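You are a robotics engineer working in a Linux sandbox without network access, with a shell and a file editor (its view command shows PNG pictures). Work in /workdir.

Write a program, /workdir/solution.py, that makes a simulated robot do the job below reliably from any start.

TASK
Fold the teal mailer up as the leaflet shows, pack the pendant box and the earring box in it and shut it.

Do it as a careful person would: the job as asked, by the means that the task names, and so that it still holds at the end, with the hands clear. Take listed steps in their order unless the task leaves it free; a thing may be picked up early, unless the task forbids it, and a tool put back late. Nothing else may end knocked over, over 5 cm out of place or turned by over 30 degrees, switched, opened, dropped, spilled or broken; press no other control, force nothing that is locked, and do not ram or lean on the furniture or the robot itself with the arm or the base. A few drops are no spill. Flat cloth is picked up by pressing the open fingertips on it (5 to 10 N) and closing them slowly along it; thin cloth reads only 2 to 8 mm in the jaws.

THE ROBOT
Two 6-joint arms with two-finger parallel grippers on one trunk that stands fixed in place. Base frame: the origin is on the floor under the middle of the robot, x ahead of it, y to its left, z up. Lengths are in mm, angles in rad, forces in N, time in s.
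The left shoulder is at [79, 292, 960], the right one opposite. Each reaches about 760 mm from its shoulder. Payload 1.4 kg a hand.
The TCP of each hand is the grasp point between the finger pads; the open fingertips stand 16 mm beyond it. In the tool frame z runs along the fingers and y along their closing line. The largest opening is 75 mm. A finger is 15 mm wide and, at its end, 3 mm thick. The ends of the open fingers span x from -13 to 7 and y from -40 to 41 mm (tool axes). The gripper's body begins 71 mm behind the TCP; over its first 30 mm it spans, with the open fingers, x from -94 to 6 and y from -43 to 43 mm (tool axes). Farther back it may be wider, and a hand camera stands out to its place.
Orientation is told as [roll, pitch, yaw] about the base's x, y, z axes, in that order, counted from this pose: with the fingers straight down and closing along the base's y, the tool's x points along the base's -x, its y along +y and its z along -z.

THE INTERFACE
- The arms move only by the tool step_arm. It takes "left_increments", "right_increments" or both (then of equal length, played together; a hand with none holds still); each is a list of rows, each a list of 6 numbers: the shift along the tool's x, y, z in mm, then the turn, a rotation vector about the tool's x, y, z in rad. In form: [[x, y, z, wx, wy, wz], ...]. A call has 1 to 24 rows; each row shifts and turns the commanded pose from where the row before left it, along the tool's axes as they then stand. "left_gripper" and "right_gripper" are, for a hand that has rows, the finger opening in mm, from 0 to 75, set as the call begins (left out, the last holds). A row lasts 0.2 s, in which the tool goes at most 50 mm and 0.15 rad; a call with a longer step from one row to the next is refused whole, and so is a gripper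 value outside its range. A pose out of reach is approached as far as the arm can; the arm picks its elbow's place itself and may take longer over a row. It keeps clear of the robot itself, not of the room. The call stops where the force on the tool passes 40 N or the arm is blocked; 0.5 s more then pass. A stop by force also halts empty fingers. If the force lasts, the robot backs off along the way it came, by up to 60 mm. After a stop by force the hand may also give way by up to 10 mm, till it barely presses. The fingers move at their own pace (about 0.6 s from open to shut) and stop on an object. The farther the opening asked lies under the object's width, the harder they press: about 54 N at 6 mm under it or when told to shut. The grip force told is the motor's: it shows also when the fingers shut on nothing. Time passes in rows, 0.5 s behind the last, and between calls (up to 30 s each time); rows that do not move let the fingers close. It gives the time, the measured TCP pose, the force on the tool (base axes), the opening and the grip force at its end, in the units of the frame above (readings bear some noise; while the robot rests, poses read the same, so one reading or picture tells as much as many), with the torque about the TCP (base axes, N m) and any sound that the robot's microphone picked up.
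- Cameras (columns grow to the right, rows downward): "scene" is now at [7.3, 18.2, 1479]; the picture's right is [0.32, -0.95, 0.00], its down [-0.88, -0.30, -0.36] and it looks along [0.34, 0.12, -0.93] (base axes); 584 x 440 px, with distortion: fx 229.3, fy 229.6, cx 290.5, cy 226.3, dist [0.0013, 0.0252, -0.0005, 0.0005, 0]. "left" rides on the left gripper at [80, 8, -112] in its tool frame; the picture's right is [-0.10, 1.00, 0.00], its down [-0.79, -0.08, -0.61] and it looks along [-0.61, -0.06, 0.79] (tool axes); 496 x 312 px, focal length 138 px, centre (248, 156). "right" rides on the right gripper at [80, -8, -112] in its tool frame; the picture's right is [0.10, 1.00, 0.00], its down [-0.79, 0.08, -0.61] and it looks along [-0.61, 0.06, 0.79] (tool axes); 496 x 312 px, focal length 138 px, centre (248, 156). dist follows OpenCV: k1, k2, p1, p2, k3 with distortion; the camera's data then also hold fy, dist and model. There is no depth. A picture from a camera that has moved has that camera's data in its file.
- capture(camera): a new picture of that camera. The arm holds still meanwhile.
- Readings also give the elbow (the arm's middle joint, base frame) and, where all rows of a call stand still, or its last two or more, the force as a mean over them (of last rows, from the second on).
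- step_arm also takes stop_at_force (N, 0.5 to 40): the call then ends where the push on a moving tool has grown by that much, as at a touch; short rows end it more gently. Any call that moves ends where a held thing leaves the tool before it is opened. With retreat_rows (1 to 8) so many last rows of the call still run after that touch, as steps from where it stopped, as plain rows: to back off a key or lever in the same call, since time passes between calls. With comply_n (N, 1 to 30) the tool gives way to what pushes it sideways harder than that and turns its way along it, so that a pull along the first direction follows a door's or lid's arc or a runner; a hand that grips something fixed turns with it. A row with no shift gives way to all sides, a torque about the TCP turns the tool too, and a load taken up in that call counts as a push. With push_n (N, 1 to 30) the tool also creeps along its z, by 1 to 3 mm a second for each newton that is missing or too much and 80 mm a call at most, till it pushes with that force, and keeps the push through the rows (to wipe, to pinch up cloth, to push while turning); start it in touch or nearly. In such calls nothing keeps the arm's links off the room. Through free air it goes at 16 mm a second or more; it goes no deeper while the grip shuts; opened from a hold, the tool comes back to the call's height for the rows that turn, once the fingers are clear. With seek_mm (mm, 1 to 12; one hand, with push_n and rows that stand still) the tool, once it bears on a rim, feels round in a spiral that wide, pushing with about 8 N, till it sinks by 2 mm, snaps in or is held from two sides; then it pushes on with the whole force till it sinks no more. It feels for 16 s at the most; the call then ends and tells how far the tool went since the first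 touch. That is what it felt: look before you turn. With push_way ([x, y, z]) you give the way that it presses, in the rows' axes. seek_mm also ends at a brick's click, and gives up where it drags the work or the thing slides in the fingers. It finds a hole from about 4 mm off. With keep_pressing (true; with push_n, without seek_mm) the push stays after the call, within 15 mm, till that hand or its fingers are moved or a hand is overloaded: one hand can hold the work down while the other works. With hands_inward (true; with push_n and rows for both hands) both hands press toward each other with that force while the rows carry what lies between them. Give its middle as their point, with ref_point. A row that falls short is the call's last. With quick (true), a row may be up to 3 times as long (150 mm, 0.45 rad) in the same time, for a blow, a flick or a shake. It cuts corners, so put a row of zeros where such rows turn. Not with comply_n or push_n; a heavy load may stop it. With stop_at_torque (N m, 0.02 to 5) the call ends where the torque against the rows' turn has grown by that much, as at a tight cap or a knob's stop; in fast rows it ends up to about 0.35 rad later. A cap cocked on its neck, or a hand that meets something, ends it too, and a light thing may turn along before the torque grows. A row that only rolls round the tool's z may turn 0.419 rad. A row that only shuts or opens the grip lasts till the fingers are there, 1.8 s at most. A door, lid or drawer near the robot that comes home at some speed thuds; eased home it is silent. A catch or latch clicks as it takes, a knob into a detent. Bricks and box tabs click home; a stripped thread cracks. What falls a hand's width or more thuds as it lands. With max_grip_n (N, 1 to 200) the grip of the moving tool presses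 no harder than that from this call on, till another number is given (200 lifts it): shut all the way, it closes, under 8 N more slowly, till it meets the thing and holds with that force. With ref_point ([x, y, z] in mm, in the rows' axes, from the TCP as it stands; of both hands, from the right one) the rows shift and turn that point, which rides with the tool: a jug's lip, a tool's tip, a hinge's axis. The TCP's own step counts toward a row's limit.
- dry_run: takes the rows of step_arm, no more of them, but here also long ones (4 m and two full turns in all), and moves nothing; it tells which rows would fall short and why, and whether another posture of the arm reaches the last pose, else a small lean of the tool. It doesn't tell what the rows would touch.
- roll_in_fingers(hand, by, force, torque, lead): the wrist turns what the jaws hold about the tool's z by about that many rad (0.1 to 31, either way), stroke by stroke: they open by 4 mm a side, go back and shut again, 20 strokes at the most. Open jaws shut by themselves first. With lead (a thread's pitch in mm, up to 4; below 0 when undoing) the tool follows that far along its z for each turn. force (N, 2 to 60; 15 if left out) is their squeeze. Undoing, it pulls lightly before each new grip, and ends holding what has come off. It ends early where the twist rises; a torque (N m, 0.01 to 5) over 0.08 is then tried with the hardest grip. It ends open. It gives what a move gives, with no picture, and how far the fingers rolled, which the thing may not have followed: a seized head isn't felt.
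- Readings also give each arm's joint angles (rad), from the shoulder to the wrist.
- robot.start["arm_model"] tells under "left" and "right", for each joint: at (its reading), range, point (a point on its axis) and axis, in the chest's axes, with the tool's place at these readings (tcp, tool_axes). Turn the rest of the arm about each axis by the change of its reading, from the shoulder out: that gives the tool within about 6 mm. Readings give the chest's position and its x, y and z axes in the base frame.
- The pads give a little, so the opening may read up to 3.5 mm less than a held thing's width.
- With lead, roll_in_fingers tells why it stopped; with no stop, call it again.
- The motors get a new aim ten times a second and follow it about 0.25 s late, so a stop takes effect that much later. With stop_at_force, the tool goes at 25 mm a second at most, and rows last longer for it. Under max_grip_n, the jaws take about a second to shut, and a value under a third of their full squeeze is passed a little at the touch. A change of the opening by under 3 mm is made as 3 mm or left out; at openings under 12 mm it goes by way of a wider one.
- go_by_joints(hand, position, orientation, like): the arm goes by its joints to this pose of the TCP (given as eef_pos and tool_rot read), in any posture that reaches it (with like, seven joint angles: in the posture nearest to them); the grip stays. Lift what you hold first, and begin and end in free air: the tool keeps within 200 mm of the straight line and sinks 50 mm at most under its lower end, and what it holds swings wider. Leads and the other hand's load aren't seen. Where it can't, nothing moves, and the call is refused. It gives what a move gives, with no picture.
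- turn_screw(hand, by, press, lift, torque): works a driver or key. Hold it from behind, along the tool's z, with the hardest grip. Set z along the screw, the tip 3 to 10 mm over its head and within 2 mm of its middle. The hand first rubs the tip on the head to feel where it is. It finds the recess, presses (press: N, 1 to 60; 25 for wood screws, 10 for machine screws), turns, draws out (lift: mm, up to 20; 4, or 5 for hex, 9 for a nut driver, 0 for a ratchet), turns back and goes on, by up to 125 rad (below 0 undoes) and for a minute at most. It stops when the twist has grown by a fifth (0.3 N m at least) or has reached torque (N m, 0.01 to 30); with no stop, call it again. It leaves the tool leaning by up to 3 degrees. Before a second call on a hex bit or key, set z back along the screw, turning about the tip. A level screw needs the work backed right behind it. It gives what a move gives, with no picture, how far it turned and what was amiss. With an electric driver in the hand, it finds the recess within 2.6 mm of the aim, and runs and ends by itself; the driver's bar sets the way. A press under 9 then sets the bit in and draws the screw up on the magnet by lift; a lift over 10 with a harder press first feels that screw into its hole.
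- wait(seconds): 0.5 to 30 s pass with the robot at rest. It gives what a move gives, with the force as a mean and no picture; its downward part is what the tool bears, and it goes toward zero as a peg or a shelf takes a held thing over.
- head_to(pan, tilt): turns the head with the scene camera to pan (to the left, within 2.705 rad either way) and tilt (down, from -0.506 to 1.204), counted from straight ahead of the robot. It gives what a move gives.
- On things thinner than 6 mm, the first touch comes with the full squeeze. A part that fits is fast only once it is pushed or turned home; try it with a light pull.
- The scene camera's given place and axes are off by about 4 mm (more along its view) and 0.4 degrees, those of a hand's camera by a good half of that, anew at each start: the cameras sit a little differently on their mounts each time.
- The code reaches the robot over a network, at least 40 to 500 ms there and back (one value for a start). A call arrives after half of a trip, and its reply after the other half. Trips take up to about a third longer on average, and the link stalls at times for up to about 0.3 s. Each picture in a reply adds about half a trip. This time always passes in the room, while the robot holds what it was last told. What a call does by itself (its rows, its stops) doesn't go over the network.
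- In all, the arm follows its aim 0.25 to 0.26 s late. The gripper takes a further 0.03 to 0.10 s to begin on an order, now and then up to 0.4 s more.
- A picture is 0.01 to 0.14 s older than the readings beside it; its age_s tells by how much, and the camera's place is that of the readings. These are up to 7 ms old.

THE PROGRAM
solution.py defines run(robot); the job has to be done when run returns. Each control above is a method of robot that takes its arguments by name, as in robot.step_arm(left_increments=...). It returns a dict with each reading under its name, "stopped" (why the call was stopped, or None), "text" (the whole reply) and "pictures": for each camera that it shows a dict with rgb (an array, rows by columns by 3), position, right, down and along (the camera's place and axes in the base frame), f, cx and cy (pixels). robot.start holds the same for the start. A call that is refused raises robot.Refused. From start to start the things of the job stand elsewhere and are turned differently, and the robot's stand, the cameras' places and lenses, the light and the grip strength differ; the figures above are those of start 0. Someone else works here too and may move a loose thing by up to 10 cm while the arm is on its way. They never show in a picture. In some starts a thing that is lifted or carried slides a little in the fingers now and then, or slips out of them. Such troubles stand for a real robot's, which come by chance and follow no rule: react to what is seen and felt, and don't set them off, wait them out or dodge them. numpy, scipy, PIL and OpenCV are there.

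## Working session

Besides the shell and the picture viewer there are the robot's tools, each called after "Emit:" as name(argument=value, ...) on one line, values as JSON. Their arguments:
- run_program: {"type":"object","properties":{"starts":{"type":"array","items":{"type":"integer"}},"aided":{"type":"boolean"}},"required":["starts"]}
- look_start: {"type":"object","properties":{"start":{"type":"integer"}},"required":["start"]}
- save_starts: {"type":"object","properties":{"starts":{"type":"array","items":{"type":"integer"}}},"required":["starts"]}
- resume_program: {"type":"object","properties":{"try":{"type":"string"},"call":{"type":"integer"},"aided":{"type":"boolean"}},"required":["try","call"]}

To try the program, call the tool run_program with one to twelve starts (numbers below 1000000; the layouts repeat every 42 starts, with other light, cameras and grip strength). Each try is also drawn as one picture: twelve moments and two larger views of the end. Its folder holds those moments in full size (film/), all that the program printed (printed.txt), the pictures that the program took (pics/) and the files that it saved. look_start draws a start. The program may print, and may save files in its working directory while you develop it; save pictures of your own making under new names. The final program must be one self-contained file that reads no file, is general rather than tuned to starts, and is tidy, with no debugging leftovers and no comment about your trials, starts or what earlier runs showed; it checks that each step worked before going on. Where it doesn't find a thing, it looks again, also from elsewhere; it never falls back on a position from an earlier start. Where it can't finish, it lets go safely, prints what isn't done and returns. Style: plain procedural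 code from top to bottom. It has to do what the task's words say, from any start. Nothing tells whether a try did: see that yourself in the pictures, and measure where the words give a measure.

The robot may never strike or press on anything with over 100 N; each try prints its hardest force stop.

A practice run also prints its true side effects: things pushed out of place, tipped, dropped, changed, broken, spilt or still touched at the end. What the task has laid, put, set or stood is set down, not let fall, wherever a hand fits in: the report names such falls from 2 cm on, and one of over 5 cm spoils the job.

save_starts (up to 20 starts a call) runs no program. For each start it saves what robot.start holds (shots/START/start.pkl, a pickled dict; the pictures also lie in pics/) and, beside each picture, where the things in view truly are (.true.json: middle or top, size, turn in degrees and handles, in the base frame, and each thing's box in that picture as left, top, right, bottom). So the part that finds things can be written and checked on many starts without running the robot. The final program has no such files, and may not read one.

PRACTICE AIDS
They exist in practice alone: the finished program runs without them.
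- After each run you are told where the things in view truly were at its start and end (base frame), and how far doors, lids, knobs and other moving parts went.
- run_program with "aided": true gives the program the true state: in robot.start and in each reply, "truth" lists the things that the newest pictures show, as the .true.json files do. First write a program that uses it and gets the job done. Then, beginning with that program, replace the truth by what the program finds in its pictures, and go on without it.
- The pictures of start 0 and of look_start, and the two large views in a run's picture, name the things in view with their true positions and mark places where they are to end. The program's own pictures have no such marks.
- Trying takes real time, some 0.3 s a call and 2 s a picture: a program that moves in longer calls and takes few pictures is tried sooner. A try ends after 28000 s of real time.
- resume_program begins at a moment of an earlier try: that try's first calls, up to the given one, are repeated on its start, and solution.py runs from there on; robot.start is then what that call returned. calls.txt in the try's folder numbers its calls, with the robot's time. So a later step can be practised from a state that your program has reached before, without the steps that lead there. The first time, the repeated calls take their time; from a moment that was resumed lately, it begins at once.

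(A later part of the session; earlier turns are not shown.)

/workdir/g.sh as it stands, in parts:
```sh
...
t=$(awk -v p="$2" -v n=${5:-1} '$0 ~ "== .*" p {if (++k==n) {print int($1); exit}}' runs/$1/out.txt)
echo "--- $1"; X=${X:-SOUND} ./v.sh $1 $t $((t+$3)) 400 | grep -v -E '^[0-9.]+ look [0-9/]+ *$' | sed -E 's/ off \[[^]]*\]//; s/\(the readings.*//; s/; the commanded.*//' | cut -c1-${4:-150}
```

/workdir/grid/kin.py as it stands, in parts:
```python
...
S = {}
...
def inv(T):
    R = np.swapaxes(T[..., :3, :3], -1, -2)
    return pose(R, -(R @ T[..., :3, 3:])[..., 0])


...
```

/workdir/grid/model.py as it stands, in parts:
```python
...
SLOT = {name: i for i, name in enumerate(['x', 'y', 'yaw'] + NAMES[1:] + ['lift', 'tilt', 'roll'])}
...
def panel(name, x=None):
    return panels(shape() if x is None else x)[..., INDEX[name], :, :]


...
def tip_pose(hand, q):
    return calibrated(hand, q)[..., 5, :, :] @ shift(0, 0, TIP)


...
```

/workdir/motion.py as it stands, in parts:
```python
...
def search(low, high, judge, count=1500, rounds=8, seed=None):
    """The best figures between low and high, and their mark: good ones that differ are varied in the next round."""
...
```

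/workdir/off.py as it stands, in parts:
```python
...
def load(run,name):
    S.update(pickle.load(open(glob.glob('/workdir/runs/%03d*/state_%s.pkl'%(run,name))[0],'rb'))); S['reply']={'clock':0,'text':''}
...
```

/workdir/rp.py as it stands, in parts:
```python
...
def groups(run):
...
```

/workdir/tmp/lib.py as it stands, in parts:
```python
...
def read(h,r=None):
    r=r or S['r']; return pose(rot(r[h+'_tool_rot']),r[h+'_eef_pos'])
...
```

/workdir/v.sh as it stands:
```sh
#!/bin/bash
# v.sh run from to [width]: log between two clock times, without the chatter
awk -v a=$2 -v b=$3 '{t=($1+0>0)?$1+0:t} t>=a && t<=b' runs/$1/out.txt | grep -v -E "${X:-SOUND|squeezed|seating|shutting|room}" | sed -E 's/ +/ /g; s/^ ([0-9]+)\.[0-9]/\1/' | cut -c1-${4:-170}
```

```bash
cd /workdir; grep -n "passed its limit" runs/083_start8/texts.txt | head -3 | cut -c1-100; n=$(grep -n "passed its limit" runs/083_start8/texts.txt | head -1 | cut -d: -f1); sed -n "$((n-2)),$((n+20))p" runs/083_start8/texts.txt | cut -c1-170; echo ======; n=$(grep -n "passed its limit" runs/083_start42/texts.txt | head -1 | cut -d: -f1); sed -n "$((n-2)),$((n+42))p" runs/083_start42/texts.txt | grep -v -E "chest|head|torque|grasp|width" | cut -c1-330
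```

```text
706:stopped in row 12 (left hand): the force on the tool passed its limit at 47 N (the readings are 
729:stopped in row 8 (left hand): the force on the tool passed its limit at 45 N (the readings are f
801:stopped in row 9 (left hand): the force on the tool passed its limit at 46 N (the readings are f
chest axes: [[1.0, 0.0, 0.0002], [0.0, 1.0, 0.0], [-0.0002, 0.0, 1.0]]
stops so far: 1, the hardest at 47 N
stopped in row 12 (left hand): the force on the tool passed its limit at 47 N (the readings are from after the stop); the commanded pose is now the measured one
## 57 step_arm {'left_increments': 10} 
clock: 100.6
left_eef_pos: [540.1, 105.8, 751.4]
left_tool_rot: [0.009, -0.009, 0.921]
left_force: [-1.3, 3.3, 7.2]
left_ft_torque: [-0.05, -0.12, 0.04]
left_width: 44.0
left_grasp_force: 0.0
left_joint angles: [0.309, 1.403, 0.0, 0.454, 1.288, 1.581, 1.229]
left_elbow: [326.9, 215.1, 1004.0]
right_eef_pos: [429.5, -105.4, 759.7]
right_tool_rot: [-0.014, -0.005, -0.761]
right_force: [0.4, 0.6, 1.5]
right_ft_torque: [-0.04, 0.0, 0.01]
right_width: 44.0
right_grasp_force: 0.1
right_joint angles: [0.393, 0.866, 0.0, 1.492, 0.796, 1.581, 1.154]
right_elbow: [263.9, -215.1, 1131.1]
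left joints allow a turn about the tool's z of: [0.0, -0.698]
chest position: [-0.3, -0.1, 960.0]
======
stops so far: 1, the hardest at 41 N
stopped in row 9 (left hand): the force on the tool passed its limit at 41 N (the readings are from after the stop); the commanded pose is now the measured one
## 60 step_arm {'left_increments': 8} 
clock: 120.3
left_eef_pos: [532.1, 88.0, 754.3]
left_tool_rot: [-0.058, -0.157, -1.986]
left_force: [6.5, -4.8, 22.8]
left_joint angles: [0.456, 1.379, 0.0, 0.475, 1.339, 1.412, -1.539]
left_elbow: [311.1, 177.0, 1010.0]
right_eef_pos: [337.7, -59.3, 762.7]
right_tool_rot: [0.033, 0.21, 1.311]
right_force: [0.6, 0.3, 1.5]
right_joint angles: [0.805, 0.941, 0.0, 1.396, 1.005, 1.642, -0.496]
right_elbow: [222.0, -132.0, 1115.1]
left joints allow a turn about the tool's z of: [0.524, 0.0]
stops so far: 1, the hardest at 41 N
## 61 step_arm {'right_increments': 5} 
clock: 122.0
left_eef_pos: [532.3, 87.7, 753.7]
left_tool_rot: [-0.056, -0.157, -1.986]
left_force: [3.6, -3.7, 23.1]
left_joint angles: [0.456, 1.384, 0.0, 0.469, 1.339, 1.412, -1.539]
left_elbow: [310.9, 177.2, 1008.9]
right_eef_pos: [340.3, -51.6, 808.3]
right_tool_rot: [0.044, 0.204, 1.314]
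right_force: [0.1, 0.7, -1.3]
right_joint angles: [0.808, 0.883, 0.0, 1.306, 1.152, 1.632, -0.496]
right_elbow: [215.1, -138.1, 1127.8]
right joints allow a turn about the tool's z of: [0.0, -0.175]
```

```bash
cd /workdir; cat things.py; sed -n 1,40p kin.py
```

```text
from vision import *


# ---------------------------------------------------------------- seeing the other things

ITEMS = {'pendant box': np.array([37.5, 26, 10]), 'earring box': np.array([24, 24, 9])}
BOARD = np.array([60, 100, 6])
LEAFLET = np.array([210, 164, 60])
SQUARE = np.vstack([np.c_[np.linspace(-0.85, 0.85, 6), -np.ones(6)] @ turn(2, -90 * k)[:2, :2] for k in range(4)])


def likeness(view, kind):
    """How much each pixel looks like this kind of thing, judged against the colour of the table's wood."""
    def bell(value, width):
        return np.exp(-(value / width) ** 2)

    tone = np.log(view['colour'] + 6) @ np.float32([[1, -0.5, 1 / 3], [0, 1, 1 / 3], [-1, -0.5, 1 / 3]])
    wood = tone[(np.abs(tone - [0.65, 0, 5]) < [0.35, 0.1, 1]).all(2) & (view['open'] > 0.9)]
    warm, green, light = np.moveaxis(tone - (np.median(wood, 0) if len(wood) > 300 else np.float32([0.5, 0.04, 4.85])), 2, 0)
    if kind == 'table':
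        return np.maximum(bell(warm, 0.2) * (light > -1), view['teal'])
    if kind == 'board':
        return bell(warm + 0.5, 0.22) * bell(green - 0.03, 0.15) * bell(light + 0.45, 0.5)
    if kind == 'leaflet':
        return np.maximum(bell(warm + 0.39, 0.2) * np.clip(light + 0.7, 0, 1), 0.4 * view['teal'])
    if kind == 'earring box':
        return np.clip(-green / 0.4, 0, 1) * np.minimum(np.exp(light + 0.5), 1)
    return bell(warm + 0.3, 0.2) * np.clip(light + 0.75, 0, 1.1)


def find_face(views, kind, half, frames, low, high, count=3000, rim=SQUARE):
    """The figures, between low and high, of the frame in which a rectangle stands out best in its colour, and by how much."""
    steps = np.array([0.03, 0.1, 0.25, 0.55])[:, None, None] * min(*half[:2], 150) * np.trunc(rim)
    points = np.concatenate([rim * half[:2] - steps, rim * half[:2] + steps]).reshape(-1, 2)
    points = np.c_[points, 0 * points[:, 0]]
    sights = [(view, camera_of(view), np.dstack([likeness(view, kind), view['open']]).astype(np.float32)) for view in views]

    def judge(figures):
        F = frames(figures)
        marks, total = 0, 0
        for view, camera, image in sights:
            inside, outside = np.split(sample(image, project(view, camera, apply(F, points))), 2, axis=1)
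            seen = inside[..., 1] * outside[..., 1]
            weight = (300 / np.linalg.norm(middle - camera[:3, 3])) ** (2 if kind in ITEMS else 0)
            marks, total = marks + weight * ((inside - outside)[..., 0] * seen).mean(1), total + weight
        return marks / total

    middle = frames(np.mean([low, high], 0)[None])[0, :3, 3]
    figures = search(low, high, judge, count, 6)[0]
    low, high = np.r_[figures[:2] - half[0], low[2:]], np.r_[figures[:2] + half[0], high[2:]]
    return search(low, high, judge, 600, 9, figures)


def lying_at(figures, height):
    return shift(figures[..., 0], figures[..., 1], TABLE + height) @ turn(2, figures[..., 2])


def find_room(views):
    """Find the table's front edge, the wall at its right end, the leaflet, and the board with the two boxes."""
    def tables(figures):
        return lying_at(figures, 0) @ shift(-600, 400)

    def sheets(figures):
        return corner @ shift(figures[..., 0], figures[..., 1]) @ turn(2, figures[..., 2]) @ turn(0, 54) @ shift(0, LEAFLET[1])

    place, table = find_face(views, 'table', [600, 400], tables, [0, -800, -125], [950, -50, -15], rim=SQUARE[:12])
    corner = lying_at(place, 0)
    S['edge'] = np.r_[corner[:2, 1], corner[:2, 1] @ place[:2]]
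    S['things']['wall'] = corner @ shift(300), np.array([300, 2000, 2000])
    place, leaflet = find_face(views, 'leaflet', LEAFLET, sheets, [-1100, 250, -40], [-200, 700, 40])
    S['things']['leaflet'] = sheets(place) @ shift(0, 0, 2 - LEAFLET[2]), LEAFLET
    marks = [table / 0.25, leaflet / 0.08, find_board(views, np.array([550, -100]), 450) / 0.12]
    marks += [find_item(views, name, S['things']['board'][0][:2, 3], 200, 0.08) / 0.08 for name in ITEMS]
    debug('room', corner[:2, 3], S['edge'], place, np.array(marks), *[(n, S['things'][n][0][:3, 3]) for n in S['things'] if n != 'wall'])
    return min(marks) > 1


def find_board(views, near, reach):
    place, mark = find_face(views, 'board', BOARD, lambda f: lying_at(f, 2 * BOARD[2]), [*(near - reach), -100], [*(near + reach), 100], 20 * reach)
    if mark > 0.12 or 'board' not in S['things']:
        S['things']['board'] = lying_at(place, BOARD[2]), BOARD
    return mark


def support(places):
    """How high above the table a thing rests at these places."""
    points = np.c_[places[:, :2], np.full(len(places), TABLE + 1)]
    return np.maximum(2 * BOARD[2] * (box_distance(points, *S['things']['board']) < 1), 2 * CARD * (card_distance(panels(shape()), points)[0] < 1))


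def find_item(views, name, near, reach, least):
    """Look for a box within reach of a place, and note where it lies if it stands out by at least so much."""
    half = ITEMS[name]

    def tops(figures):
        return lying_at(figures, support(figures) + 2 * half[2] + figures[:, 3])

    place, mark = find_face(views, name, half, tops, [*(near - reach), -100, -3], [*(near + reach), 100, 2], int(500 + reach ** 2 / 8))
    if mark > least:
        S['things'][name] = tops(place[None])[0] @ shift(0, 0, -half[2]), half
    return mark
import re

import numpy as np
import cv2
from scipy.spatial.transform import Rotation

HANDS = ('left', 'right')
TABLE = 740.0
S = {}


# ---------------------------------------------------------------- geometry

def turn(axis, degrees):
    """Rotation about a coordinate axis as 4x4; degrees may be an array."""
    a = np.radians(np.asarray(degrees, float))
    i, j = (axis + 1) % 3, (axis + 2) % 3
    T = np.zeros(a.shape + (4, 4)) + np.eye(4)
    T[..., i, i] = T[..., j, j] = np.cos(a)
    T[..., j, i] = np.sin(a)
    T[..., i, j] = -np.sin(a)
    return T


def shift(x, y=0.0, z=0.0):
    x, y, z = np.broadcast_arrays(x, y, z)
    T = np.zeros(x.shape + (4, 4)) + np.eye(4)
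    T[..., 0, 3], T[..., 1, 3], T[..., 2, 3] = x, y, z
    return T


def pose(R, p):
    R, p = np.asarray(R, float), np.asarray(p, float)
    T = np.zeros(np.broadcast_shapes(R.shape[:-2], p.shape[:-1]) + (4, 4)) + np.eye(4)
    T[..., :3, :3] = R[..., :3, :3]
    T[..., :3, 3] = p
    return T


def inv(T):
```

```bash
cd /workdir; cat pack.py; cat off.py fs.sh
```

```text
from ops import *


# ---------------------------------------------------------------- packing the boxes

CORNERS = np.array([(x, y, z) for x in (-1, 1) for y in (-1, 1) for z in (-1, 1)])


def in_tray(name):
    x, y, _ = (inv(mailer()) @ S['things'][name][0])[:3, 3]
    return abs(x) < 70 and abs(y) < 42 and name not in S['carried']


def seek(name, near, reach):
    """Look for a box from above, if need be from several sides."""
    tried = []
    for hand in ('right', 'right', 'left', 'right'):
        tried.append(overlook(hand, np.r_[near, TABLE + 20], 150 + 20 * len(tried), tried))
        views = pictures((hand, 'scene'))
        find_board(views, S['things']['board'][0][:2, 3], 120)
        if spotted(views, name, near, reach + 60 * len(tried)):
            return
    raise Trouble('the %s is not to be seen' % name)


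def spotted(views, name, near, reach):
    mark = find_item(views, name, near, reach, 0.22)
    debug('   spot', name, mark, S['things'][name][0][:3, 3], item_truth(name))
    return mark > 0.22


def check_place(name, hand):
    """With a hand about to touch a box: see where it is, and make sure that it is still there."""
    before = S['things'][name][0]
    if not spotted(pictures((hand, 'scene')), name, before[:2, 3], 130):
        seek(name, before[:2, 3], 130)
        raise Trouble('the %s was hidden' % name)
    frame, half = S['things'][name]
    turns = frame @ turn(2, np.arange(0, 360, 90 if half[0] == half[1] else 180))
    frame = turns[np.argmax(turns[:, :3, 0] @ before[:3, 0])]
    S['things'][name] = frame, half
    if np.linalg.norm(apply(frame, half) - apply(before, half)) > 22:
        raise Trouble('the %s has been moved' % name)
    return frame


def grips(name, figures):
    """Poses of the fingertips in a box's frame, as they come down and once they have shut."""
    half = ITEMS[name]
    quarter, skew, pitch, roll, along = figures.T
    quarter = 90 * np.floor(quarter) if half[0] == half[1] else 180 * np.floor(quarter / 2)
    height = 4 + 6 * np.abs(np.sin(np.radians(pitch))) + half[1] * np.abs(np.sin(np.radians(roll)))
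    middle = turn(2, quarter) @ shift(along * (half[0] - 10), 0, height - half[2])
    return middle @ turn(2, skew) @ turn(0, roll) @ turn(1, pitch) @ DOWN, middle @ turn(1, pitch) @ DOWN


def reaching(T):
    return np.stack([shift(0, 0, 24) @ T @ shift(0, 0, -30), T], -3)


def plan_grip(hand, name):
    def judge(figures):
        cost = np.abs(figures[:, 1:] - [0, -30, 0, 0]) @ [0.15, 0.08, 0.7, 1.5]
        return rate(hand, reaching(S['things'][name][0] @ grips(name, figures)[0]), 75, None, cost)

    figures, mark = search([0, -22, -50, -10, -1], [3.99, 22, 50, 10, 1], judge, 1000, 6)
    return mark, hand, figures


def plan_put(hand, name, held, tray):
    """Where to set a box down that is held so: in one half of the tray, or else on the table.
    Gives the mark and the box's pose in the mailer's frame."""
    half = ITEMS[name]
    others = [thing for key, thing in S['things'].items() if key != name]

    def frames(figures):
        x, y, quarter, yaw, pitch, roll = figures.T
        F = shift(x, y) @ turn(0, roll) @ turn(1, pitch) @ turn(2, 90 * np.floor(quarter) + yaw)
        return shift(0, 0, 2 * CARD * tray - apply(F, CORNERS * half)[..., 2].min(1)) @ F

    def judge(figures):
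        F = frames(figures)
        corners, T = apply(F, CORNERS * half), mailer() @ F @ held
        placed = apply(mailer(), corners)
        free = np.min([box_distance(placed, *thing) for thing in others], (0, 2))
        if tray:
            inner = (corners[..., 0] * np.sign(figures[:, :1])).min(1)
            cost = 2 * np.maximum(np.abs(corners[..., :2]) - [70, 41], 0).max(1).sum(1) + 0.3 * np.maximum(10 - inner, 0) + 2 * np.maximum(-5 - inner, 0)
            cost += 2 * np.maximum(9 - free, 0) + 0.05 * np.abs(figures[:, 3]) + 0.15 * np.abs(figures[:, 1] - 2)
        else:
            free = np.min([free, inland(placed).min(1), card_distance(panels(shape()), placed.mean(1)).min(0) - 70], 0)
            cost = np.maximum(35 - free, 0) + 0.05 * np.abs(np.linalg.norm(T[:, :2, 3] - [60, 300 * SIDE[hand]], axis=1) - 530)
            cost += 0.015 * np.linalg.norm(T[:, :3, 3] - where(hand)[:3, 3], axis=1)
        return rate(hand, shift(0, 0, [95 * tray, 40, 0]) @ T[:, None], 2 * half[1] + 4, None, cost + 0.25 * np.abs(figures[:, 4:]).sum(1))

    high = np.array([50, 20, 3.99, 20, 13, 13] if tray else [400, 300, 3.99, 45, 10, 10])
    figures, mark = search(-high * [1, 1, 0, 1, 1, 1], high, judge, 1500 if tray else 4000, 7)
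    return mark, frames(figures[None])[0]


def pick(name, hand, figures):
    """Take a box by two opposite sides and lift it."""
    half = ITEMS[name]
    touch, held = (T[0] for T in grips(name, figures[None]))
    approach(hand, reaching(S['things'][name][0] @ touch), 75)
    T = check_place(name, hand) @ touch
    settle(hand, shift(0, 0, 12) @ T @ shift(0, 0, -16))
    move(hand, T, speed=8)
    move(hand, T, grip=0, max_grip_n=30, rest=6)
    debug('pick', name, figures, (where(hand) - T)[:3, 3], S['reply'][hand + '_force'], S['reply'][hand + '_width'], S['reply'][hand + '_grasp_force'])
    spots = [(x, y, 0) for x in np.linspace(-1, 1, 4) * (half[0] - 8) for y in np.linspace(-1, 1, 3) * (half[1] - 8)]
    S['load'][hand] = np.c_[apply(inv(held), spots), np.full(len(spots), 11)]
    S['carried'][name], S['opening'][hand] = (hand, held), S['reply'][hand + '_width']
    del S['things'][name]
    if abs(S['opening'][hand] - 2 * half[1] - 1) < 7:
        move(hand, [shift(0, 0, 15) @ T, shift(0, 0, 30) @ T @ shift(0, 0, -25)], speed=10)


def put(name):
    """Set the carried box down in the tray, or where that cannot be done with this grip, on the table."""
    def check():
        if abs(S['reply'][hand + '_width'] - 2 * ITEMS[name][1] - 1) > 7:
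            raise Trouble('the %s is not between the fingers' % name)

    hand, held = S['carried'][name]
    check()
    load = S['load'].pop(hand)
    mark, place = plan_put(hand, name, held, True)
    if mark < -6:
        mark, place = max((mark, place), plan_put(hand, name, held, False), key=lambda plan: plan[0])
    S['load'][hand] = load
    debug('put', name, mark, described(mailer() @ place @ held))
    height = 80 if abs(place[0, 3]) < 70 and abs(place[1, 3]) < 42 else 30
    approach(hand, shift(0, 0, [height, 0]) @ mailer() @ place @ held, None)
    check()
    look_again(hand)
    T = mailer() @ place @ held
    settle(hand, shift(0, 0, height) @ T)
    move(hand, [shift(0, 0, 8) @ T, T], speed=9)
    move(hand, T, [0, 0, -1.5], speed=5)
    debug('   down', (where(hand) - T)[:3, 3], S['reply'][hand + '_force'], S['reply'][hand + '_width'])
    release(name)
    move(hand, shift(0, 0, [20, height + 15]) @ T, speed=12)
    if not spotted(pictures((hand, 'scene')), name, T[:2, 3], 70):
        seek(name, T[:2, 3], 70)


def release(name):
    hand, held = S['carried'].pop(name)
    del S['load'][hand]
    frame = where(hand) @ inv(held)
    S['things'][name] = pose(turn(2, np.degrees(np.arctan2(frame[1, 0], frame[0, 0]))), [*frame[:2, 3], TABLE + 2 * CARD + ITEMS[name][2]]), ITEMS[name]
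    move(hand, S['goal'][hand][0], grip=min(S['opening'][hand] + 8, 75), max_grip_n=200, rest=2)


def plan_drag(name, quarter):
    """How the shut right hand hooks one side of a box and draws it to where it can be gripped.
    Gives the mark for that and the later grip, the path in the box's frame and where the box should end."""
    frame, half = S['things'].pop(name)
    balls, gaps, side = hand_balls(0)[:36], np.arange(3, 34, 3), turn(2, quarter)
    out, wide, _ = np.abs(half @ side[:3, :3])

    def hooks(figures):
        yaw, toward, lean, along, stroke = figures.T
        R = inv(frame) @ stance(yaw, toward, lean)
        tried = pose(R[:, None], (side @ shift(out + gaps, along[:, None], half[2] - 9))[..., :3, 3])
        clear = (box_distance(apply(tried, balls[:, :3]), np.eye(4), half) - balls[:, 3]).min(-1) > 0
        touch = tried[np.arange(len(figures)), clear.argmax(1)]
        steps = shift([6, 6, 0, 0] - stroke[:, None] * [0, 0, 0.5, 1], 0, [26, 0, 0, 0])
        share = stroke / (1 + (along / 25) ** 2)  # a box that is drawn off its middle turns rather than follows
        after = frame @ side @ shift(-share) @ turn(2, np.degrees(share * along / 25 ** 2)) @ inv(side)
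        return side @ steps @ inv(side) @ touch[:, None], after, ~clear.any(1)

    def judge(figures):
        paths, after, jammed = hooks(figures)
        way = after[:, :2, 3] - [60, -300]
        awry = np.degrees(np.arccos(np.abs(unit(way)[:, None] @ after[:, :2, :1 + (half[0] == half[1])]).max((1, 2)).clip(0, 1)))
        cost = 0.15 * np.maximum(np.linalg.norm(way, axis=1) + 1.3 * np.maximum(awry - 12, 0) - 640, 0) + 99 * jammed + 0.03 * figures[:, 4]
        for key, thing in S['things'].items():
            if key == 'board' and frame[2, 3] > thing[0][2, 3] + half[2]:
                cost += 0.3 * np.maximum(np.abs(apply(inv(thing[0]), after[:, :3, 3])[:, :2]) - BOARD[:2] + 15, 0).sum(1)
            else:
                cost += 0.3 * np.maximum(5 - box_distance(apply(after, CORNERS * half), *thing).min(1), 0)
        return rate('right', frame @ paths, 0, None, cost + 0.2 * np.maximum(figures[:, 2] - 58, 0))

    figures, _ = search([-270, -270, 0, 8 - wide, 20], [90, 90, 72, wide - 8, 60], judge, 2500, 10)
    (path,), (after,), _ = hooks(figures[None])
    mark = rate('right', (frame @ path)[None], 0)[0]
    S['things'][name] = after, half
    mark = min(mark + 6, plan_grip('right', name)[0])
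    S['things'][name] = frame, half
    return mark, name, path, after


def drag(name, path, after, hand='right'):
    approach(hand, shift(0, 0, [15, 0]) @ S['things'][name][0] @ path[:2], 0)
    above, *path = check_place(name, hand) @ path
    settle(hand, above)
    move(hand, path, speed=7)
    debug('drag', name, described(where(hand)), described(path[-1]), S['reply'][hand + '_force'])
    move(hand, shift(*(0.15 * (path[0] - path[-1])[:3, 3] + [0, 0, 30])) @ path[-1], speed=10)
    S['things'][name] = after, ITEMS[name]
    seek(name, after[:2, 3], 20)


def pack_step():
    """Bring one more box a step nearer to the tray."""
    for name in S['carried']:
        return put(name)
    left = [name for name in ITEMS if not in_tray(name)]
    (mark, hand, figures), name = max(((plan_grip(hand, name), name) for name in left for hand in HANDS), key=lambda plan: plan[0][0])
    debug('grip', name, mark, hand, figures)
    if mark < 0:
        drawn, *way = max((plan_drag(name, quarter) for name in left for quarter in (0, 90, 180, 270)), key=lambda plan: plan[0])
        debug('drag', way[0], drawn)
        if drawn > mark + 4:
            return drag(*way)
    if mark < -35:
        raise Trouble('no hand can grip the ' + name)
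    pick(name, hand, figures)
    put(name)
"offline planning: from off import *; load(run, name) or fresh(start)"
import os; os.environ['FAKE']='1'
import ops, dev, pickle, glob, builtins, util
from dev import *
import motion, model, vision, pack, things, main
def load(run,name):
    S.update(pickle.load(open(glob.glob('/workdir/runs/%03d*/state_%s.pkl'%(run,name))[0],'rb'))); S['reply']={'clock':0,'text':''}
def fresh(n=15,things=True):
    class R: start=util.start(n)
    R.start['truth']=list(util.truth(n).values()); begin(R); m=S['true']['teal mailer']; S['x'][:3]=*m['centre'][:2],m['yaw']; true_things()
    if not things: S['things']={}; S['edge']=np.array([1,0,0.])
for m in (ops,motion,vision,pack,things,main): m.debug=lambda *a: None; m.described=described
def seta(**k):
    for n,v in k.items():
        n={short(m):m for m in NAMES[1:]}.get(n,n); S['x'][SLOT[n]]=v
def why(hand,path,shapes,opening=0,touching=.3):
    q=joints_for(hand,path); c,r,b=body(hand,q,opening); slack=np.maximum(0,16-.3*b)*touching-r
    d=card_distance(panels(np.atleast_2d(shapes)),c)+slack
    k=np.unravel_index(d.argmin(),d.shape)
    lim=np.minimum(q-LOW,HIGH-q); j=np.unravel_index(lim.argmin(),lim.shape)
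    return 'table %.0f card %.0f(%s step %d ball %d h%.0f) plate %.0f joint%d %.0f(step %d) '%((c[...,2]-TABLE+slack).min(),d.min(),short(NAMES[k[1]]),k[0],k[2],b[k[2]],(plate_distance(c)-r-12)[...,4:].min(),j[1],lim.min(),j[0])+' '.join('%s %.0f'%(n,(box_distance(c,*t)+slack).min()) for n,t in S['things'].items() if n in('board','leaflet'))
#!/bin/bash
grep -v '^ *[0-9.]* *\(pin\|push\|got\|squee\|seat\|shutting\|lever\|==\|fork\|bite\|clamp\|down\)' tmp/f$1.txt | cut -c8-150 | sed -e 's/^plan //' -e 's/ work//' | awk '{printf "%s | ", $0} END {print ""}'
```

```bash
cd /workdir; grep -h " pin \(left\|right\) (" runs/083_start*/out.txt | sed -E 's/ +/ /g' | awk '{print}' > tmp/pins.txt; python3 - <<'E'
import re,glob,numpy as np
rows=[]
for f in sorted(glob.glob('/workdir/runs/083_start*/out.txt')):
    st='';L=open(f).read().split('\n')
    for i,l in enumerate(L):
        if '==' in l: st=''.join(w[0] for w in l.split()[3:] if w!='the')
        m=re.search(r'pin (left|right) \((\S+) (\S+) (\S+)\|y(\S+) l(\d+)>(\S+)\) \[(.*)\] dz (\S+) roll (\S+)',l)
        if m:
            rows.append((f.split('start')[1].split('/')[0],st,m[1][0],*map(float,m.groups()[1:7]),float(m[8].split(',')[2]),float(m[9]),float(m[10]), 'STOP' if any('stopped' in x for x in L[i+1:i+6]) else ''))
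from collections import defaultdict
G=defaultdict(list)
for r in rows: G[r[1],r[2]].append(r)
for k,v in G.items():
    a=np.array([r[3:12] for r in v]); print(k,len(v),'lean %.0f-%.0f dz %.1f (%.1f..%.1f) F %.0f (%.0f..%.0f)'%(a[:,4].min(),a[:,4].max(),np.median(a[:,7]),a[:,7].min(),a[:,7].max(),np.median(a[:,6]),a[:,6].min(),a[:,6].max()))
for r in rows:
    if r[10]<-6: print(*r)
E
```

```text
('sbwr', 'r') 12 lean 0-41 dz -0.7 (-3.3..0.7) F 10 (7..13)
('sbwr', 'l') 12 lean 0-12 dz -0.4 (-1.5..2.2) F 9 (7..14)
('ffw', 'l') 14 lean 1-36 dz -3.5 (-5.8..-0.5) F 24 (5..32)
('fbw', 'r') 36 lean 1-45 dz -6.5 (-13.6..-1.3) F 27 (9..39)
('fbw', 'l') 3 lean 1-32 dz -1.4 (-1.6..0.1) F 10 (7..12)
('stwr', 'r') 12 lean 1-28 dz -3.3 (-5.2..-1.0) F 11 (8..16)
('stwr', 'l') 12 lean 1-38 dz -2.2 (-4.3..0.4) F 12 (4..18)
('flbe', 'r') 11 lean 14-38 dz -7.3 (-9.6..-3.1) F 26 (25..29)
('flfe', 'r') 10 lean 1-37 dz -4.0 (-8.8..-2.1) F 24 (11..27)
('frbe', 'l') 16 lean 1-36 dz -3.3 (-8.0..-1.4) F 22 (8..29)
('rlw', 'r') 37 lean 0-30 dz -3.1 (-7.6..-0.6) F 22 (8..27)
('fllw', 'r') 10 lean 1-31 dz -4.4 (-6.0..-0.2) F 20 (9..21)
('fllw', 'l') 4 lean 0-21 dz -2.5 (-4.5..-0.4) F 10 (5..26)
('frbe', 'r') 5 lean 1-1 dz -2.5 (-3.3..0.0) F 11 (10..11)
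('rlw', 'l') 3 lean 10-25 dz -2.0 (-2.7..-1.0) F 11 (10..16)
('flfe', 'l') 1 lean 2-2 dz 0.5 (0.5..0.5) F 8 (8..8)
('ffw', 'r') 2 lean 1-1 dz -0.6 (-1.4..0.1) F 10 (10..11)
('frfe', 'l') 2 lean 6-12 dz -2.9 (-2.9..-2.9) F 23 (23..24)
('rrw', 'l') 12 lean 1-21 dz -2.8 (-7.1..-0.7) F 16 (9..22)
('fliw', 'r') 1 lean 3-3 dz -2.9 (-2.9..-2.9) F 9 (9..9)
('fliw', 'l') 1 lean 2-2 dz -1.6 (-1.6..-1.6) F 7 (7..7)
14 fbw r 147.0 -8.0 -1.0 -4.0 30.0 -3.0 22.4 -6.5 -0.7 
14 flbe r 65.0 -10.0 -5.0 4.0 31.0 8.0 28.9 -9.6 -2.2 
14 flfe r 63.0 -7.0 -6.0 98.0 26.0 -83.0 25.2 -8.8 0.0 
14 rlw r 132.0 -11.0 -3.0 8.0 8.0 21.0 23.9 -6.3 -1.4 
17 fbw r 43.0 5.0 -7.0 92.0 38.0 -89.0 33.5 -12.0 -0.3 
17 fbw r 143.0 -1.0 -3.0 -21.0 27.0 -14.0 27.0 -7.3 -2.0 
17 flbe r 51.0 -3.0 -4.0 83.0 24.0 -100.0 27.0 -7.8 -0.8 
23 fbw r 41.0 -0.0 -9.0 92.0 38.0 -87.0 32.7 -12.8 0.4 
23 fbw r 58.0 3.0 -7.0 89.0 38.0 -90.0 32.5 -10.4 0.1 
23 fbw r 139.0 10.0 -2.0 -26.0 31.0 -23.0 26.7 -6.8 -1.3 
23 flbe r 46.0 -15.0 -5.0 97.0 27.0 -83.0 26.0 -7.7 0.3 
23 rlw r 144.0 1.0 -4.0 -2.0 14.0 7.0 24.2 -7.6 -1.6 
32 fbw r 57.0 -6.0 -7.0 93.0 35.0 -87.0 34.7 -11.5 0.3 
32 fbw r 45.0 22.0 -6.0 89.0 45.0 -91.0 25.3 -12.6 -0.1 
47 fbw r 26.0 8.0 -6.0 91.0 40.0 -90.0 26.8 -9.4 -0.4 STOP
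47 fbw r 52.0 5.0 -5.0 90.0 38.0 -90.0 24.6 -7.1 -0.1 
47 fbw r 148.0 -16.0 -7.0 -6.0 23.0 0.0 35.5 -11.0 -1.5 
47 fbw r 147.0 -15.0 -6.0 -7.0 23.0 3.0 35.7 -11.0 -2.5 
47 rrw l -103.0 -12.0 58.0 1.0 19.0 168.0 22.4 -7.1 -3.1 
53 fbw r 50.0 7.0 -9.0 89.0 39.0 -93.0 38.9 -13.6 -0.6 
53 fbw r 68.0 -7.0 -2.0 -1.0 37.0 2.0 30.6 -7.0 -1.4 
53 flbe r 59.0 -7.0 -4.0 100.0 26.0 -80.0 27.0 -7.7 0.2 
53 rlw r 39.0 -3.0 -2.0 173.0 30.0 -3.0 26.5 -7.1 1.4 
69 fbw r 75.0 -10.0 -1.0 -6.0 31.0 -1.0 26.3 -6.6 -1.9 
69 fbw r 138.0 -8.0 -6.0 -22.0 31.0 -17.0 27.4 -9.5 -2.3 
71 fbw r 142.0 -1.0 -2.0 -22.0 33.0 -18.0 27.2 -6.2 -1.8 
71 frbe l -44.0 -17.0 -3.0 13.0 34.0 -176.0 29.4 -8.0 -3.0 
8 fbw r 23.0 2.0 -8.0 90.0 38.0 -95.0 35.4 -12.9 -1.8 
8 fbw r 70.0 -8.0 -4.0 -0.0 37.0 3.0 31.9 -8.7 -1.2 
8 fbw r 145.0 -15.0 -2.0 -5.0 26.0 -2.0 28.2 -7.0 -1.5 
8 flbe r 54.0 -3.0 -3.0 2.0 34.0 4.0 28.1 -7.3 -1.4 
8 frbe l -42.0 -4.0 -3.0 7.0 29.0 179.0 25.8 -6.8 -2.3 
81 fbw r 72.0 -3.0 -0.0 0.0 37.0 3.0 27.3 -6.5 -1.3 
81 flbe r 55.0 2.0 -5.0 109.0 29.0 -68.0 27.0 -7.9 1.3 
```

```bash
cd /workdir; cat > tmp/ts.py <<'E'
import pickle,sys,numpy as np
run=sys.argv[1]; a,b=float(sys.argv[2]),float(sys.argv[3]); keys=sys.argv[4:]
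L=pickle.load(open(f'/workdir/runs/{run}/log.pkl','rb'))
sh=lambda n:''.join(w[0] for w in n.split()[2:])
last={}
for e in L:
    if e['tag']!='pic' or not e['truth']: continue
    t=e['r']['clock']
    if not a<=t<=b: continue
    v={sh(x['name']):x.get('now') for x in e['truth'] if x['name'].startswith('teal mailer ')}
    o=' '.join('%s%.1f'%(k,v[k]) for k in keys if k in v and abs(v[k]-last.get(k,999))>=.3)
    for k in keys:
        if k in v and abs(v[k]-last.get(k,999))>=.3: last[k]=v[k]
    if o: print('%d:%s'%(t,o),end=' | ')
print()
E
python3 tmp/ts.py 083_start71 290 1000 fw bw; python3 tmp/ts.py 083_start81 290 1060 fw bw;  X='SOUND|look' ./v.sh 083_start71 358 435 170
```

```text
297:fw159.0 bw0.0 | 303:fw91.8 | 352:bw94.6 | 358:bw45.7 | 370:bw45.4 | 398:bw149.7 | 405:bw87.6 | 433:fw79.6 | 443:bw86.8 | 499:bw81.4 | 518:bw77.5 | 530:bw71.7 | 581:fw74.5 | 586:fw74.0 | 744:bw69.7 | 749:bw68.1 | 773:fw77.9 | 779:fw75.9 | 787:fw73.6 bw65.0 | 861:bw65.4 | 869:bw90.6 | 875:bw88.1 | 897:fw92.7 | 929:fw91.1 bw85.3 | 938:bw86.3 | 952:bw88.5 | 
302:fw17.5 bw0.0 | 314:fw158.5 | 319:fw91.4 | 378:bw93.6 | 384:bw43.9 | 420:bw43.4 | 438:bw44.6 | 447:bw43.1 | 450:fw90.9 | 488:bw41.8 | 500:fw84.7 bw149.1 | 505:bw86.0 | 516:fw81.6 | 528:bw85.3 | 533:bw85.9 | 587:fw83.1 bw74.8 | 613:bw75.3 | 661:bw73.2 | 670:fw79.6 | 790:bw72.0 | 790:bw71.1 | 839:fw77.4 | 861:bw71.6 | 929:fw80.7 | 938:fw77.4 | 940:fw76.8 | 956:fw75.0 | 976:bw92.7 | 981:bw86.5 | 1001:fw92.7 | 1006:fw92.1 | 1031:fw91.0 bw83.3 | 1039:bw82.9 | 1045:bw82.6 | 1048:bw82.2 | 
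358 == 206 fold the back wall
358 plan left lid work 3 pin 4
379 pin right (142 -1 -2|y-22 l33>-18) [-3.5, -0.7, 27.2] dz -6.2 roll -1.8
385 push left (-63 107 45|y78 l73>156) (-63 55 65|y82 l66>156) (-63 5 26|y85 l48>150)
398 got (-63 108 43|y77 l72>156)(-63 55 64|y82 l66>156)(-54 9 39|y86 l52>151) [7.3, 2.8, 16.0]
 peek bw 150 l -2 lbe -30 llw 16 rbe -30
405 == 234 flatten the left lid wing
405 plan left left lid wing work 8, same pin
414 fork left [ 0.8 -40.9 -40.8 34.3 -3.3] (-114 47 119|y20 l48>-165) (-116 61 118|y-4 l49>171)
428 got (-112 73 119|y-27 l51>148) (-111 74 117|y-27 l51>148) [-2.2, -1.1, -2.2] 2.5 26.7
 peek llw -28
433 == 250 slide the tray within reach
433 slide [421.9 49.7 -78.8] [405.9 74.4 -69.2] 0.0 13.9 14.4
```

```bash
cd /workdir; for s in 81 17; do echo "-- $s"; awk '/ bite /{n++} n==2' runs/083_start$s/out.txt | head -24 | grep -v SOUND | sed -E 's/ +/ /g; s/\(the readings.*//' | cut -c1-130 | awk '/==/{exit} {print}'; done;  echo "-- 69";  awk '/ bite /{n++} n==1' runs/083_start69/out.txt | head -18 | grep -v SOUND | sed -E 's/ +/ /g; s/\(the readings.*//' | cut -c1-130; echo "-- 43";  awk '/ bite /{n++} n==1' runs/083_start43/out.txt | head -18 | grep -v SOUND | sed -E 's/ +/ /g; s/\(the readings.*//' | cut -c1-130
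```

```text
-- 81
1059.1 bite left [ 0.2 12.7 -7.2 0.6 35.2]
 peek lfe 89 low 78 lwt 45 liw 70
 peek bw 79 low 89 lwt 64 liw 99
1073.4 squeezed 8.5 36.8 (-93 -5 13|y90 l13>-87) [-2.6, 1.0, -0.4]
 peek liw 116
1076.0 seating 11.5 18.1 (-93 -6 11|y90 l14>-61) [0.1, 6.8, 9.3]
 peek lwt 65
1078.5 seating 9.4 14.9 (-95 -5 10|y90 l13>-102) [2.6, -4.9, 5.4]
1081.3 seating 13.2 18.4 (-93 -7 10|y89 l15>-55) [-5.1, 8.6, 10.1]
1084.2 seating 9.8 16.5 (-95 -6 8|y90 l14>-105) [5.5, -8.2, 1.3]
 peek lwt 63
1087.1 seating 12.4 18.0 (-93 -7 10|y89 l15>-54) [-1.2, 7.5, 9.5]
 peek at 419,46,743,-79 t1
1092.2 look 232/289 lfe 87 low 51 lwt 41 liw 70 at 420,46,741,-79 t0 WRONG l -6(-2) lwt 55(41) liw 58(70) riw 16(12)
-- 17
 933.1 bite left [ 0.4 9.8 -14.4 -0.2 37.6]
 peek lfe 87 low 80 lwt 46 liw 70
 peek lfe 89 low 89 lwt 65 liw 98
 948.3 squeezed 8.6 35.0 (-93 -13 12|y90 l11>-90) [1.6, -1.4, -0.7]
 peek lwt 69 liw 111
 951.0 seating 11.2 19.9 (-94 -13 10|y90 l12>-57) [-6.5, 5.7, 11.2]
 peek low 90 lwt 74 liw 106
 953.8 seating 9.6 15.4 (-95 -11 10|y90 l11>-105) [2.7, -4.4, 6.7]
 956.7 seating 13.8 19.8 (-94 -12 10|y89 l14>-48) [-6.2, 9.1, 10.7]
 peek lwt 76 liw 104
 959.0 stopped: stopped in row 6 (left hand): the held thing left the tool; the commanded pose is now the measured one [] [-0.9, -
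 961.6 seating 9.6 18.3 (-95 -12 7|y90 l11>-107) [5.2, -8.1, -7.4]
 peek lwt 68 liw 112
 964.6 seating 12.0 18.3 (-94 -13 13|y89 l14>-48) [-4.3, 5.8, 10.2]
 peek lwt 72 liw 108 row 2 at 413,40,745,-72 t2
 969.2 look 271/319 lfe 84 low 51 lwt 44 liw 66 row 0 at 413,40,742,-72 t0 off [0.7 1.8 0.2] WRONG lwt 52(44) liw 58(66)
-- 69
 887.9 bite left [ 0.2 13.5 -0.1 0.7 37.8]
 peek lfe 90 lbe 90 low 90 lwt 23 liw 34
 peek bw 77 lwt 61 liw 103
 903.9 squeezed 8.6 26.5 (-91 1 15|y90 l14>-90) [-2.6, 0.5, 0.6]
 peek lwt 59 liw 120
 906.5 seating 10.9 17.1 (-91 -1 13|y90 l14>-65) [0.3, 6.1, 13.4]
 909.0 seating 9.4 14.0 (-92 1 13|y90 l14>-102) [-0.6, -2.9, 6.4]
 peek bw 78
 911.7 seating 12.7 18.0 (-91 -1 12|y90 l15>-58) [-3.5, 8.9, 9.7]
 914.6 seating 9.6 16.1 (-92 1 11|y90 l14>-105) [4.2, -5.7, 2.6]
 917.6 seating 12.2 17.1 (-90 -1 12|y90 l15>-59) [-3.4, 9.1, 9.7]
 peek at 433,66,742,-85 t1
 922.5 look 232/286 l -2 lfe 86 lbe 83 low 52 lwt 34 liw 72 WRONG lwt 55(34) liw 58(72)
 922.5 == 594 roll the left wall
 922.5 plan left left inner wall work 5, same pin
 929.8 look 177/215 WRONG lwt 54(34) liw 59(72)
-- 43
 923.0 bite left [ 1. 10.6 -6.6 0.3 36.8]
 peek lfe 92 low 90 lwt 21 liw 34
 peek bw 78 lfe 89 lwt 64 liw 99
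 944.4 squeezed 8.6 33.6 (-91 -7 14|y90 l11>-89) [0.2, -0.3, -0.3]
 peek lwt 62 liw 117
 947.6 seating 12.0 15.8 (-91 -9 12|y90 l12>-56) [-3.2, 7.6, 9.2]
 950.8 seating 9.1 13.6 (-92 -8 11|y90 l11>-103) [2.4, -3.1, 9.5]
 954.4 seating 13.9 18.0 (-92 -9 11|y90 l14>-47) [-1.1, 6.7, 9.6]
 957.9 seating 9.3 17.2 (-92 -8 9|y90 l11>-106) [1.9, -4.7, 2.5]
 peek lwt 60 liw 119
 961.5 seating 12.9 17.4 (-91 -9 12|y90 l13>-48) [-3.8, 9.1, 10.2]
 967.7 look 244/285 lfe 88 lbe 87 low 51 lwt 36 liw 71 WRONG lbe 92(87) lwt 53(36) liw 56(71)
 967.7 == 521 roll the left wall
 967.7 plan left left inner wall work 2, same pin
 975.9 look 184/212 WRONG lwt 53(36) liw 56(71)
```

```bash
cd /workdir; export OMP_NUM_THREADS=1; cat > tmp/stamp.py <<'E'
import sys; sys.path.insert(0,'/workdir')
from off import *
for s in (14,17,43,69,81,47,71,8,53,32,23):
    L=pickle.load(open(f'/workdir/runs/083_start{s}/log.pkl','rb')); done=set()
    for e in L:
        if e['tag']!='pic' or not e['truth']: continue
        v={x['name'][12:]:x.get('now') for x in e['truth'] if x['name'].startswith('teal mailer ')}
        for w,h in (('front wall','right'),('back wall','left')):
            if v.get(w,0)>125 and (w,round(e['r']['clock'])) not in done:
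                done.add((w,round(e['r']['clock'])))
                S['x']=e['x'].copy(); S['x'][SLOT[w]]=v[w]; T=tip_pose(h,e['q'][h]); F=panel(w); loc=inv(F)@T
                f=np.array(e['r'][h+'_force'])@F[:3,:3]
                print(s,w[0],'%.0f'%v[w],'tip',loc[:3,3],'axis',loc[:3,2].round(2)*10,'F',f,'ears',[round(v.get(k+w[:-4]+'ear',99)) for k in('left ','right ')])
E
python3 tmp/stamp.py | sort -k2,2 -k3,3n
```

```text
47 b 146 tip [64.1 64.9  5.1] axis [-0.9 -9.   4.3] F [  4.   -2.3 -20.4] ears [-21, -24]
17 b 147 tip [47.4 45.   0.6] axis [ 1.6 -8.4  5.1] F [  2.5  -7.  -20. ] ears [-23, -23]
8 b 148 tip [59.8 57.   2.1] axis [-1.8 -7.8  6. ] F [  0.3  -6.6 -15.2] ears [-27, -27]
23 b 149 tip [73.8 54.1  6.7] axis [-3.2 -5.8  7.5] F [  5.3  -6.  -12.5] ears [-28, -28]
53 b 149 tip [65.8 70.7  4.4] axis [ 0.2 -3.8  9.3] F [  5.3  -2.6 -15.9] ears [-30, -30]
69 b 149 tip [60.8 56.6  1.2] axis [-2.  -8.2  5.3] F [  2.3  -3.5 -16.4] ears [-29, -29]
81 b 149 tip [60.3 59.3  1.3] axis [ 4.1 -5.1  7.5] F [  4.9  -1.2 -16.3] ears [-29, -29]
32 b 150 tip [59.6 47.4  1.6] axis [-0.1 -5.9  8.1] F [  3.8  -1.5 -16.3] ears [-33, -33]
71 b 150 tip [58.7 64.3  3.3] axis [-0.  -6.4  7.7] F [  1.4  -0.4 -17.8] ears [-30, -30]
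14 b 153 tip [72.3 60.8  4.1] axis [-4.3 -4.7  7.7] F [  0.6  -3.4 -18.6] ears [-44, -44]
32 f 143 tip [43.3 58.6  0.8] axis [-4.3 -5.9  6.8] F [  7.8   1.9 -26.6] ears [-18, -12]
43 f 147 tip [35.7 52.3 -1.3] axis [-3.8 -5.8  7.2] F [ -0.1  -2.9 -19.1] ears [-27, -27]
23 f 148 tip [45.8 48.6  4.8] axis [ 3.1 -3.5  8.9] F [  7.   -1.  -13.3] ears [-30, -30]
47 f 148 tip [55.  57.9  1.4] axis [-4.1 -5.8  7.1] F [  3.4  -0.3 -28.6] ears [-30, -24]
8 f 154 tip [44.3 53.7 -0.7] axis [-1.3 -6.7  7.3] F [ -0.7  -5.8 -14.8] ears [-52, -52]
69 f 157 tip [48.9 57.1  1.7] axis [-0.9 -2.4  9.7] F [  1.9  -3.5 -16.3] ears [-66, -61]
81 f 158 tip [56.9 57.4 -1.7] axis [-0.8 -5.7  8.2] F [  0.1  -5.3 -10.8] ears [-69, -69]
71 f 159 tip [49.9 52.4 -1.4] axis [-2.3 -6.5  7.2] F [ -3.3  -3.2 -15.8] ears [-70, -70]
14 f 160 tip [59.8 54.2  1.7] axis [-2.4 -6.9  6.8] F [ -3.4  -5.3 -13.2] ears [-72, -72]
53 f 160 tip [42.2 50.1 -1.7] axis [ 1.7 -6.2  7.7] F [  0.5  -2.3 -17.4] ears [-74, -74]
17 f 161 tip [58.4 33.1  1.5] axis [-2.4 -7.8  5.7] F [  1.7  -3.3 -16.1] ears [-78, -78]
```

```bash
cd /workdir; grep -ho -E "(peek|look).* l -[0-9]+" runs/08[1-3]_start*/out.txt | grep -v WRONG | grep -o -E " l -[0-9]+" | sort | uniq -c; for s in 14 71 47; do grep -E "peek.*bw 1[45]" runs/083_start$s/out.txt; done; python3 tmp/ts.py 083_start14 370 420 fw bw l lfe rfe rlw llw; python3 tmp/ts.py 083_start71 380 440 fw bw l lfe rfe rlw llw; ls runs/083_start71/pics | wc -l
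```

```text
      7  l -0
     24  l -1
      1  l -10
      3  l -11
      2  l -12
      1  l -14
      8  l -2
      3  l -20
      1  l -23
      1  l -24
      3  l -25
      1  l -3
      4  l -4
      7  l -5
      6  l -6
      4  l -7
      3  l -8
      2  l -9
         peek bw 153 l -5 lbe -44 llw 6 rbe -44
         peek bw 150 l -2 lbe -30 llw 16 rbe -30
         peek bw 146 l 5 lbe -21 llw 14 rbe -24
377:fw91.2 bw-0.0 l0.0 rfe-38.5 llw16.1 | 408:bw96.6 l6.0 rlw0.2 llw19.5 | 414:bw46.3 l1.0 | 
385:bw45.1 l0.8 rfe-37.6 rlw0.1 llw19.1 | 398:bw149.7 l-2.5 lfe-37.6 llw15.7 | 405:bw87.6 l-0.1 llw14.2 | 428:l0.4 llw-28.1 | 433:fw79.6 l-1.3 llw-5.5 | 
532
```

```bash
cd /workdir; python3 tmp/ts.py 083_start81 1010 1080 bw l llw lbe low lwt; python3 tmp/ts.py 083_start47 1040 1090 bw l llw lbe low lwt; python3 tmp/ts.py 083_start32 1335 1372 bw l llw lbe low lwt; python3 tmp/ts.py 083_start69 880 925 bw l llw lbe low lwt; python3 tmp/ts.py 083_start8 700 900 bw lwt l| tail -c 420
```

```text
1019:llw-4.9 lbe84.9 low44.6 lwt-0.0 | 1024:l-0.2 lbe90.1 low90.4 lwt19.7 | 1031:bw83.3 lbe89.3 low89.4 lwt77.5 | 1034:low90.1 lwt68.9 | 1036:lbe90.0 low90.4 lwt72.0 | 1039:bw82.9 lbe89.5 low89.9 | 1042:lbe90.0 low90.4 lwt73.8 | 1045:bw82.6 lbe89.5 low89.8 lwt72.6 | 1048:bw82.2 lbe90.1 low90.4 lwt74.6 | 1052:lbe84.9 low51.2 lwt41.1 | 1052:l-1.5 | 1064:low77.5 lwt45.4 | 1070:bw78.9 low89.1 lwt63.7 | 1073:bw79.4 low90.2 lwt64.3 | 1076:lwt65.3 | 1078:bw79.8 lwt64.1 | 
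1041:lbe85.1 low47.7 lwt1.1 | 1053:low47.0 | 1053:bw84.8 llw-5.5 | 1060:low90.4 lwt16.9 | 1068:bw83.0 low90.0 lwt88.1 | 1071:bw81.8 lwt69.1 | 1074:low90.4 lwt78.6 | 1077:low89.7 | 1080:low90.4 lwt80.0 | 1085:low89.6 lwt79.1 | 1085:bw88.1 l-1.5 | 
1336:lbe84.5 low45.7 lwt1.1 | 1344:llw-2.7 low45.0 | 1351:lbe90.1 low90.4 lwt29.3 | 1360:bw84.1 lbe89.7 lwt91.7 | 1363:bw83.7 low89.9 lwt70.5 | 1366:lbe90.1 low90.4 lwt80.0 | 1371:llw-3.3 lbe89.4 low89.6 | 
887:bw80.3 llw-4.8 lbe83.0 low44.0 lwt0.8 | 894:lbe90.2 low90.4 lwt22.6 | 901:bw77.0 lbe90.9 low89.8 lwt61.0 | 903:bw77.7 lbe90.0 low90.4 lwt59.2 | 906:bw78.2 | 911:bw78.6 lwt59.8 | 917:lwt60.2 | 922:l-1.5 lbe83.1 low51.5 | 922:lwt33.6 | 
708:bw71.1 lwt0.9 l-0.4 | 735:bw65.0 | 855:bw92.7 | 862:bw86.5 | 
```

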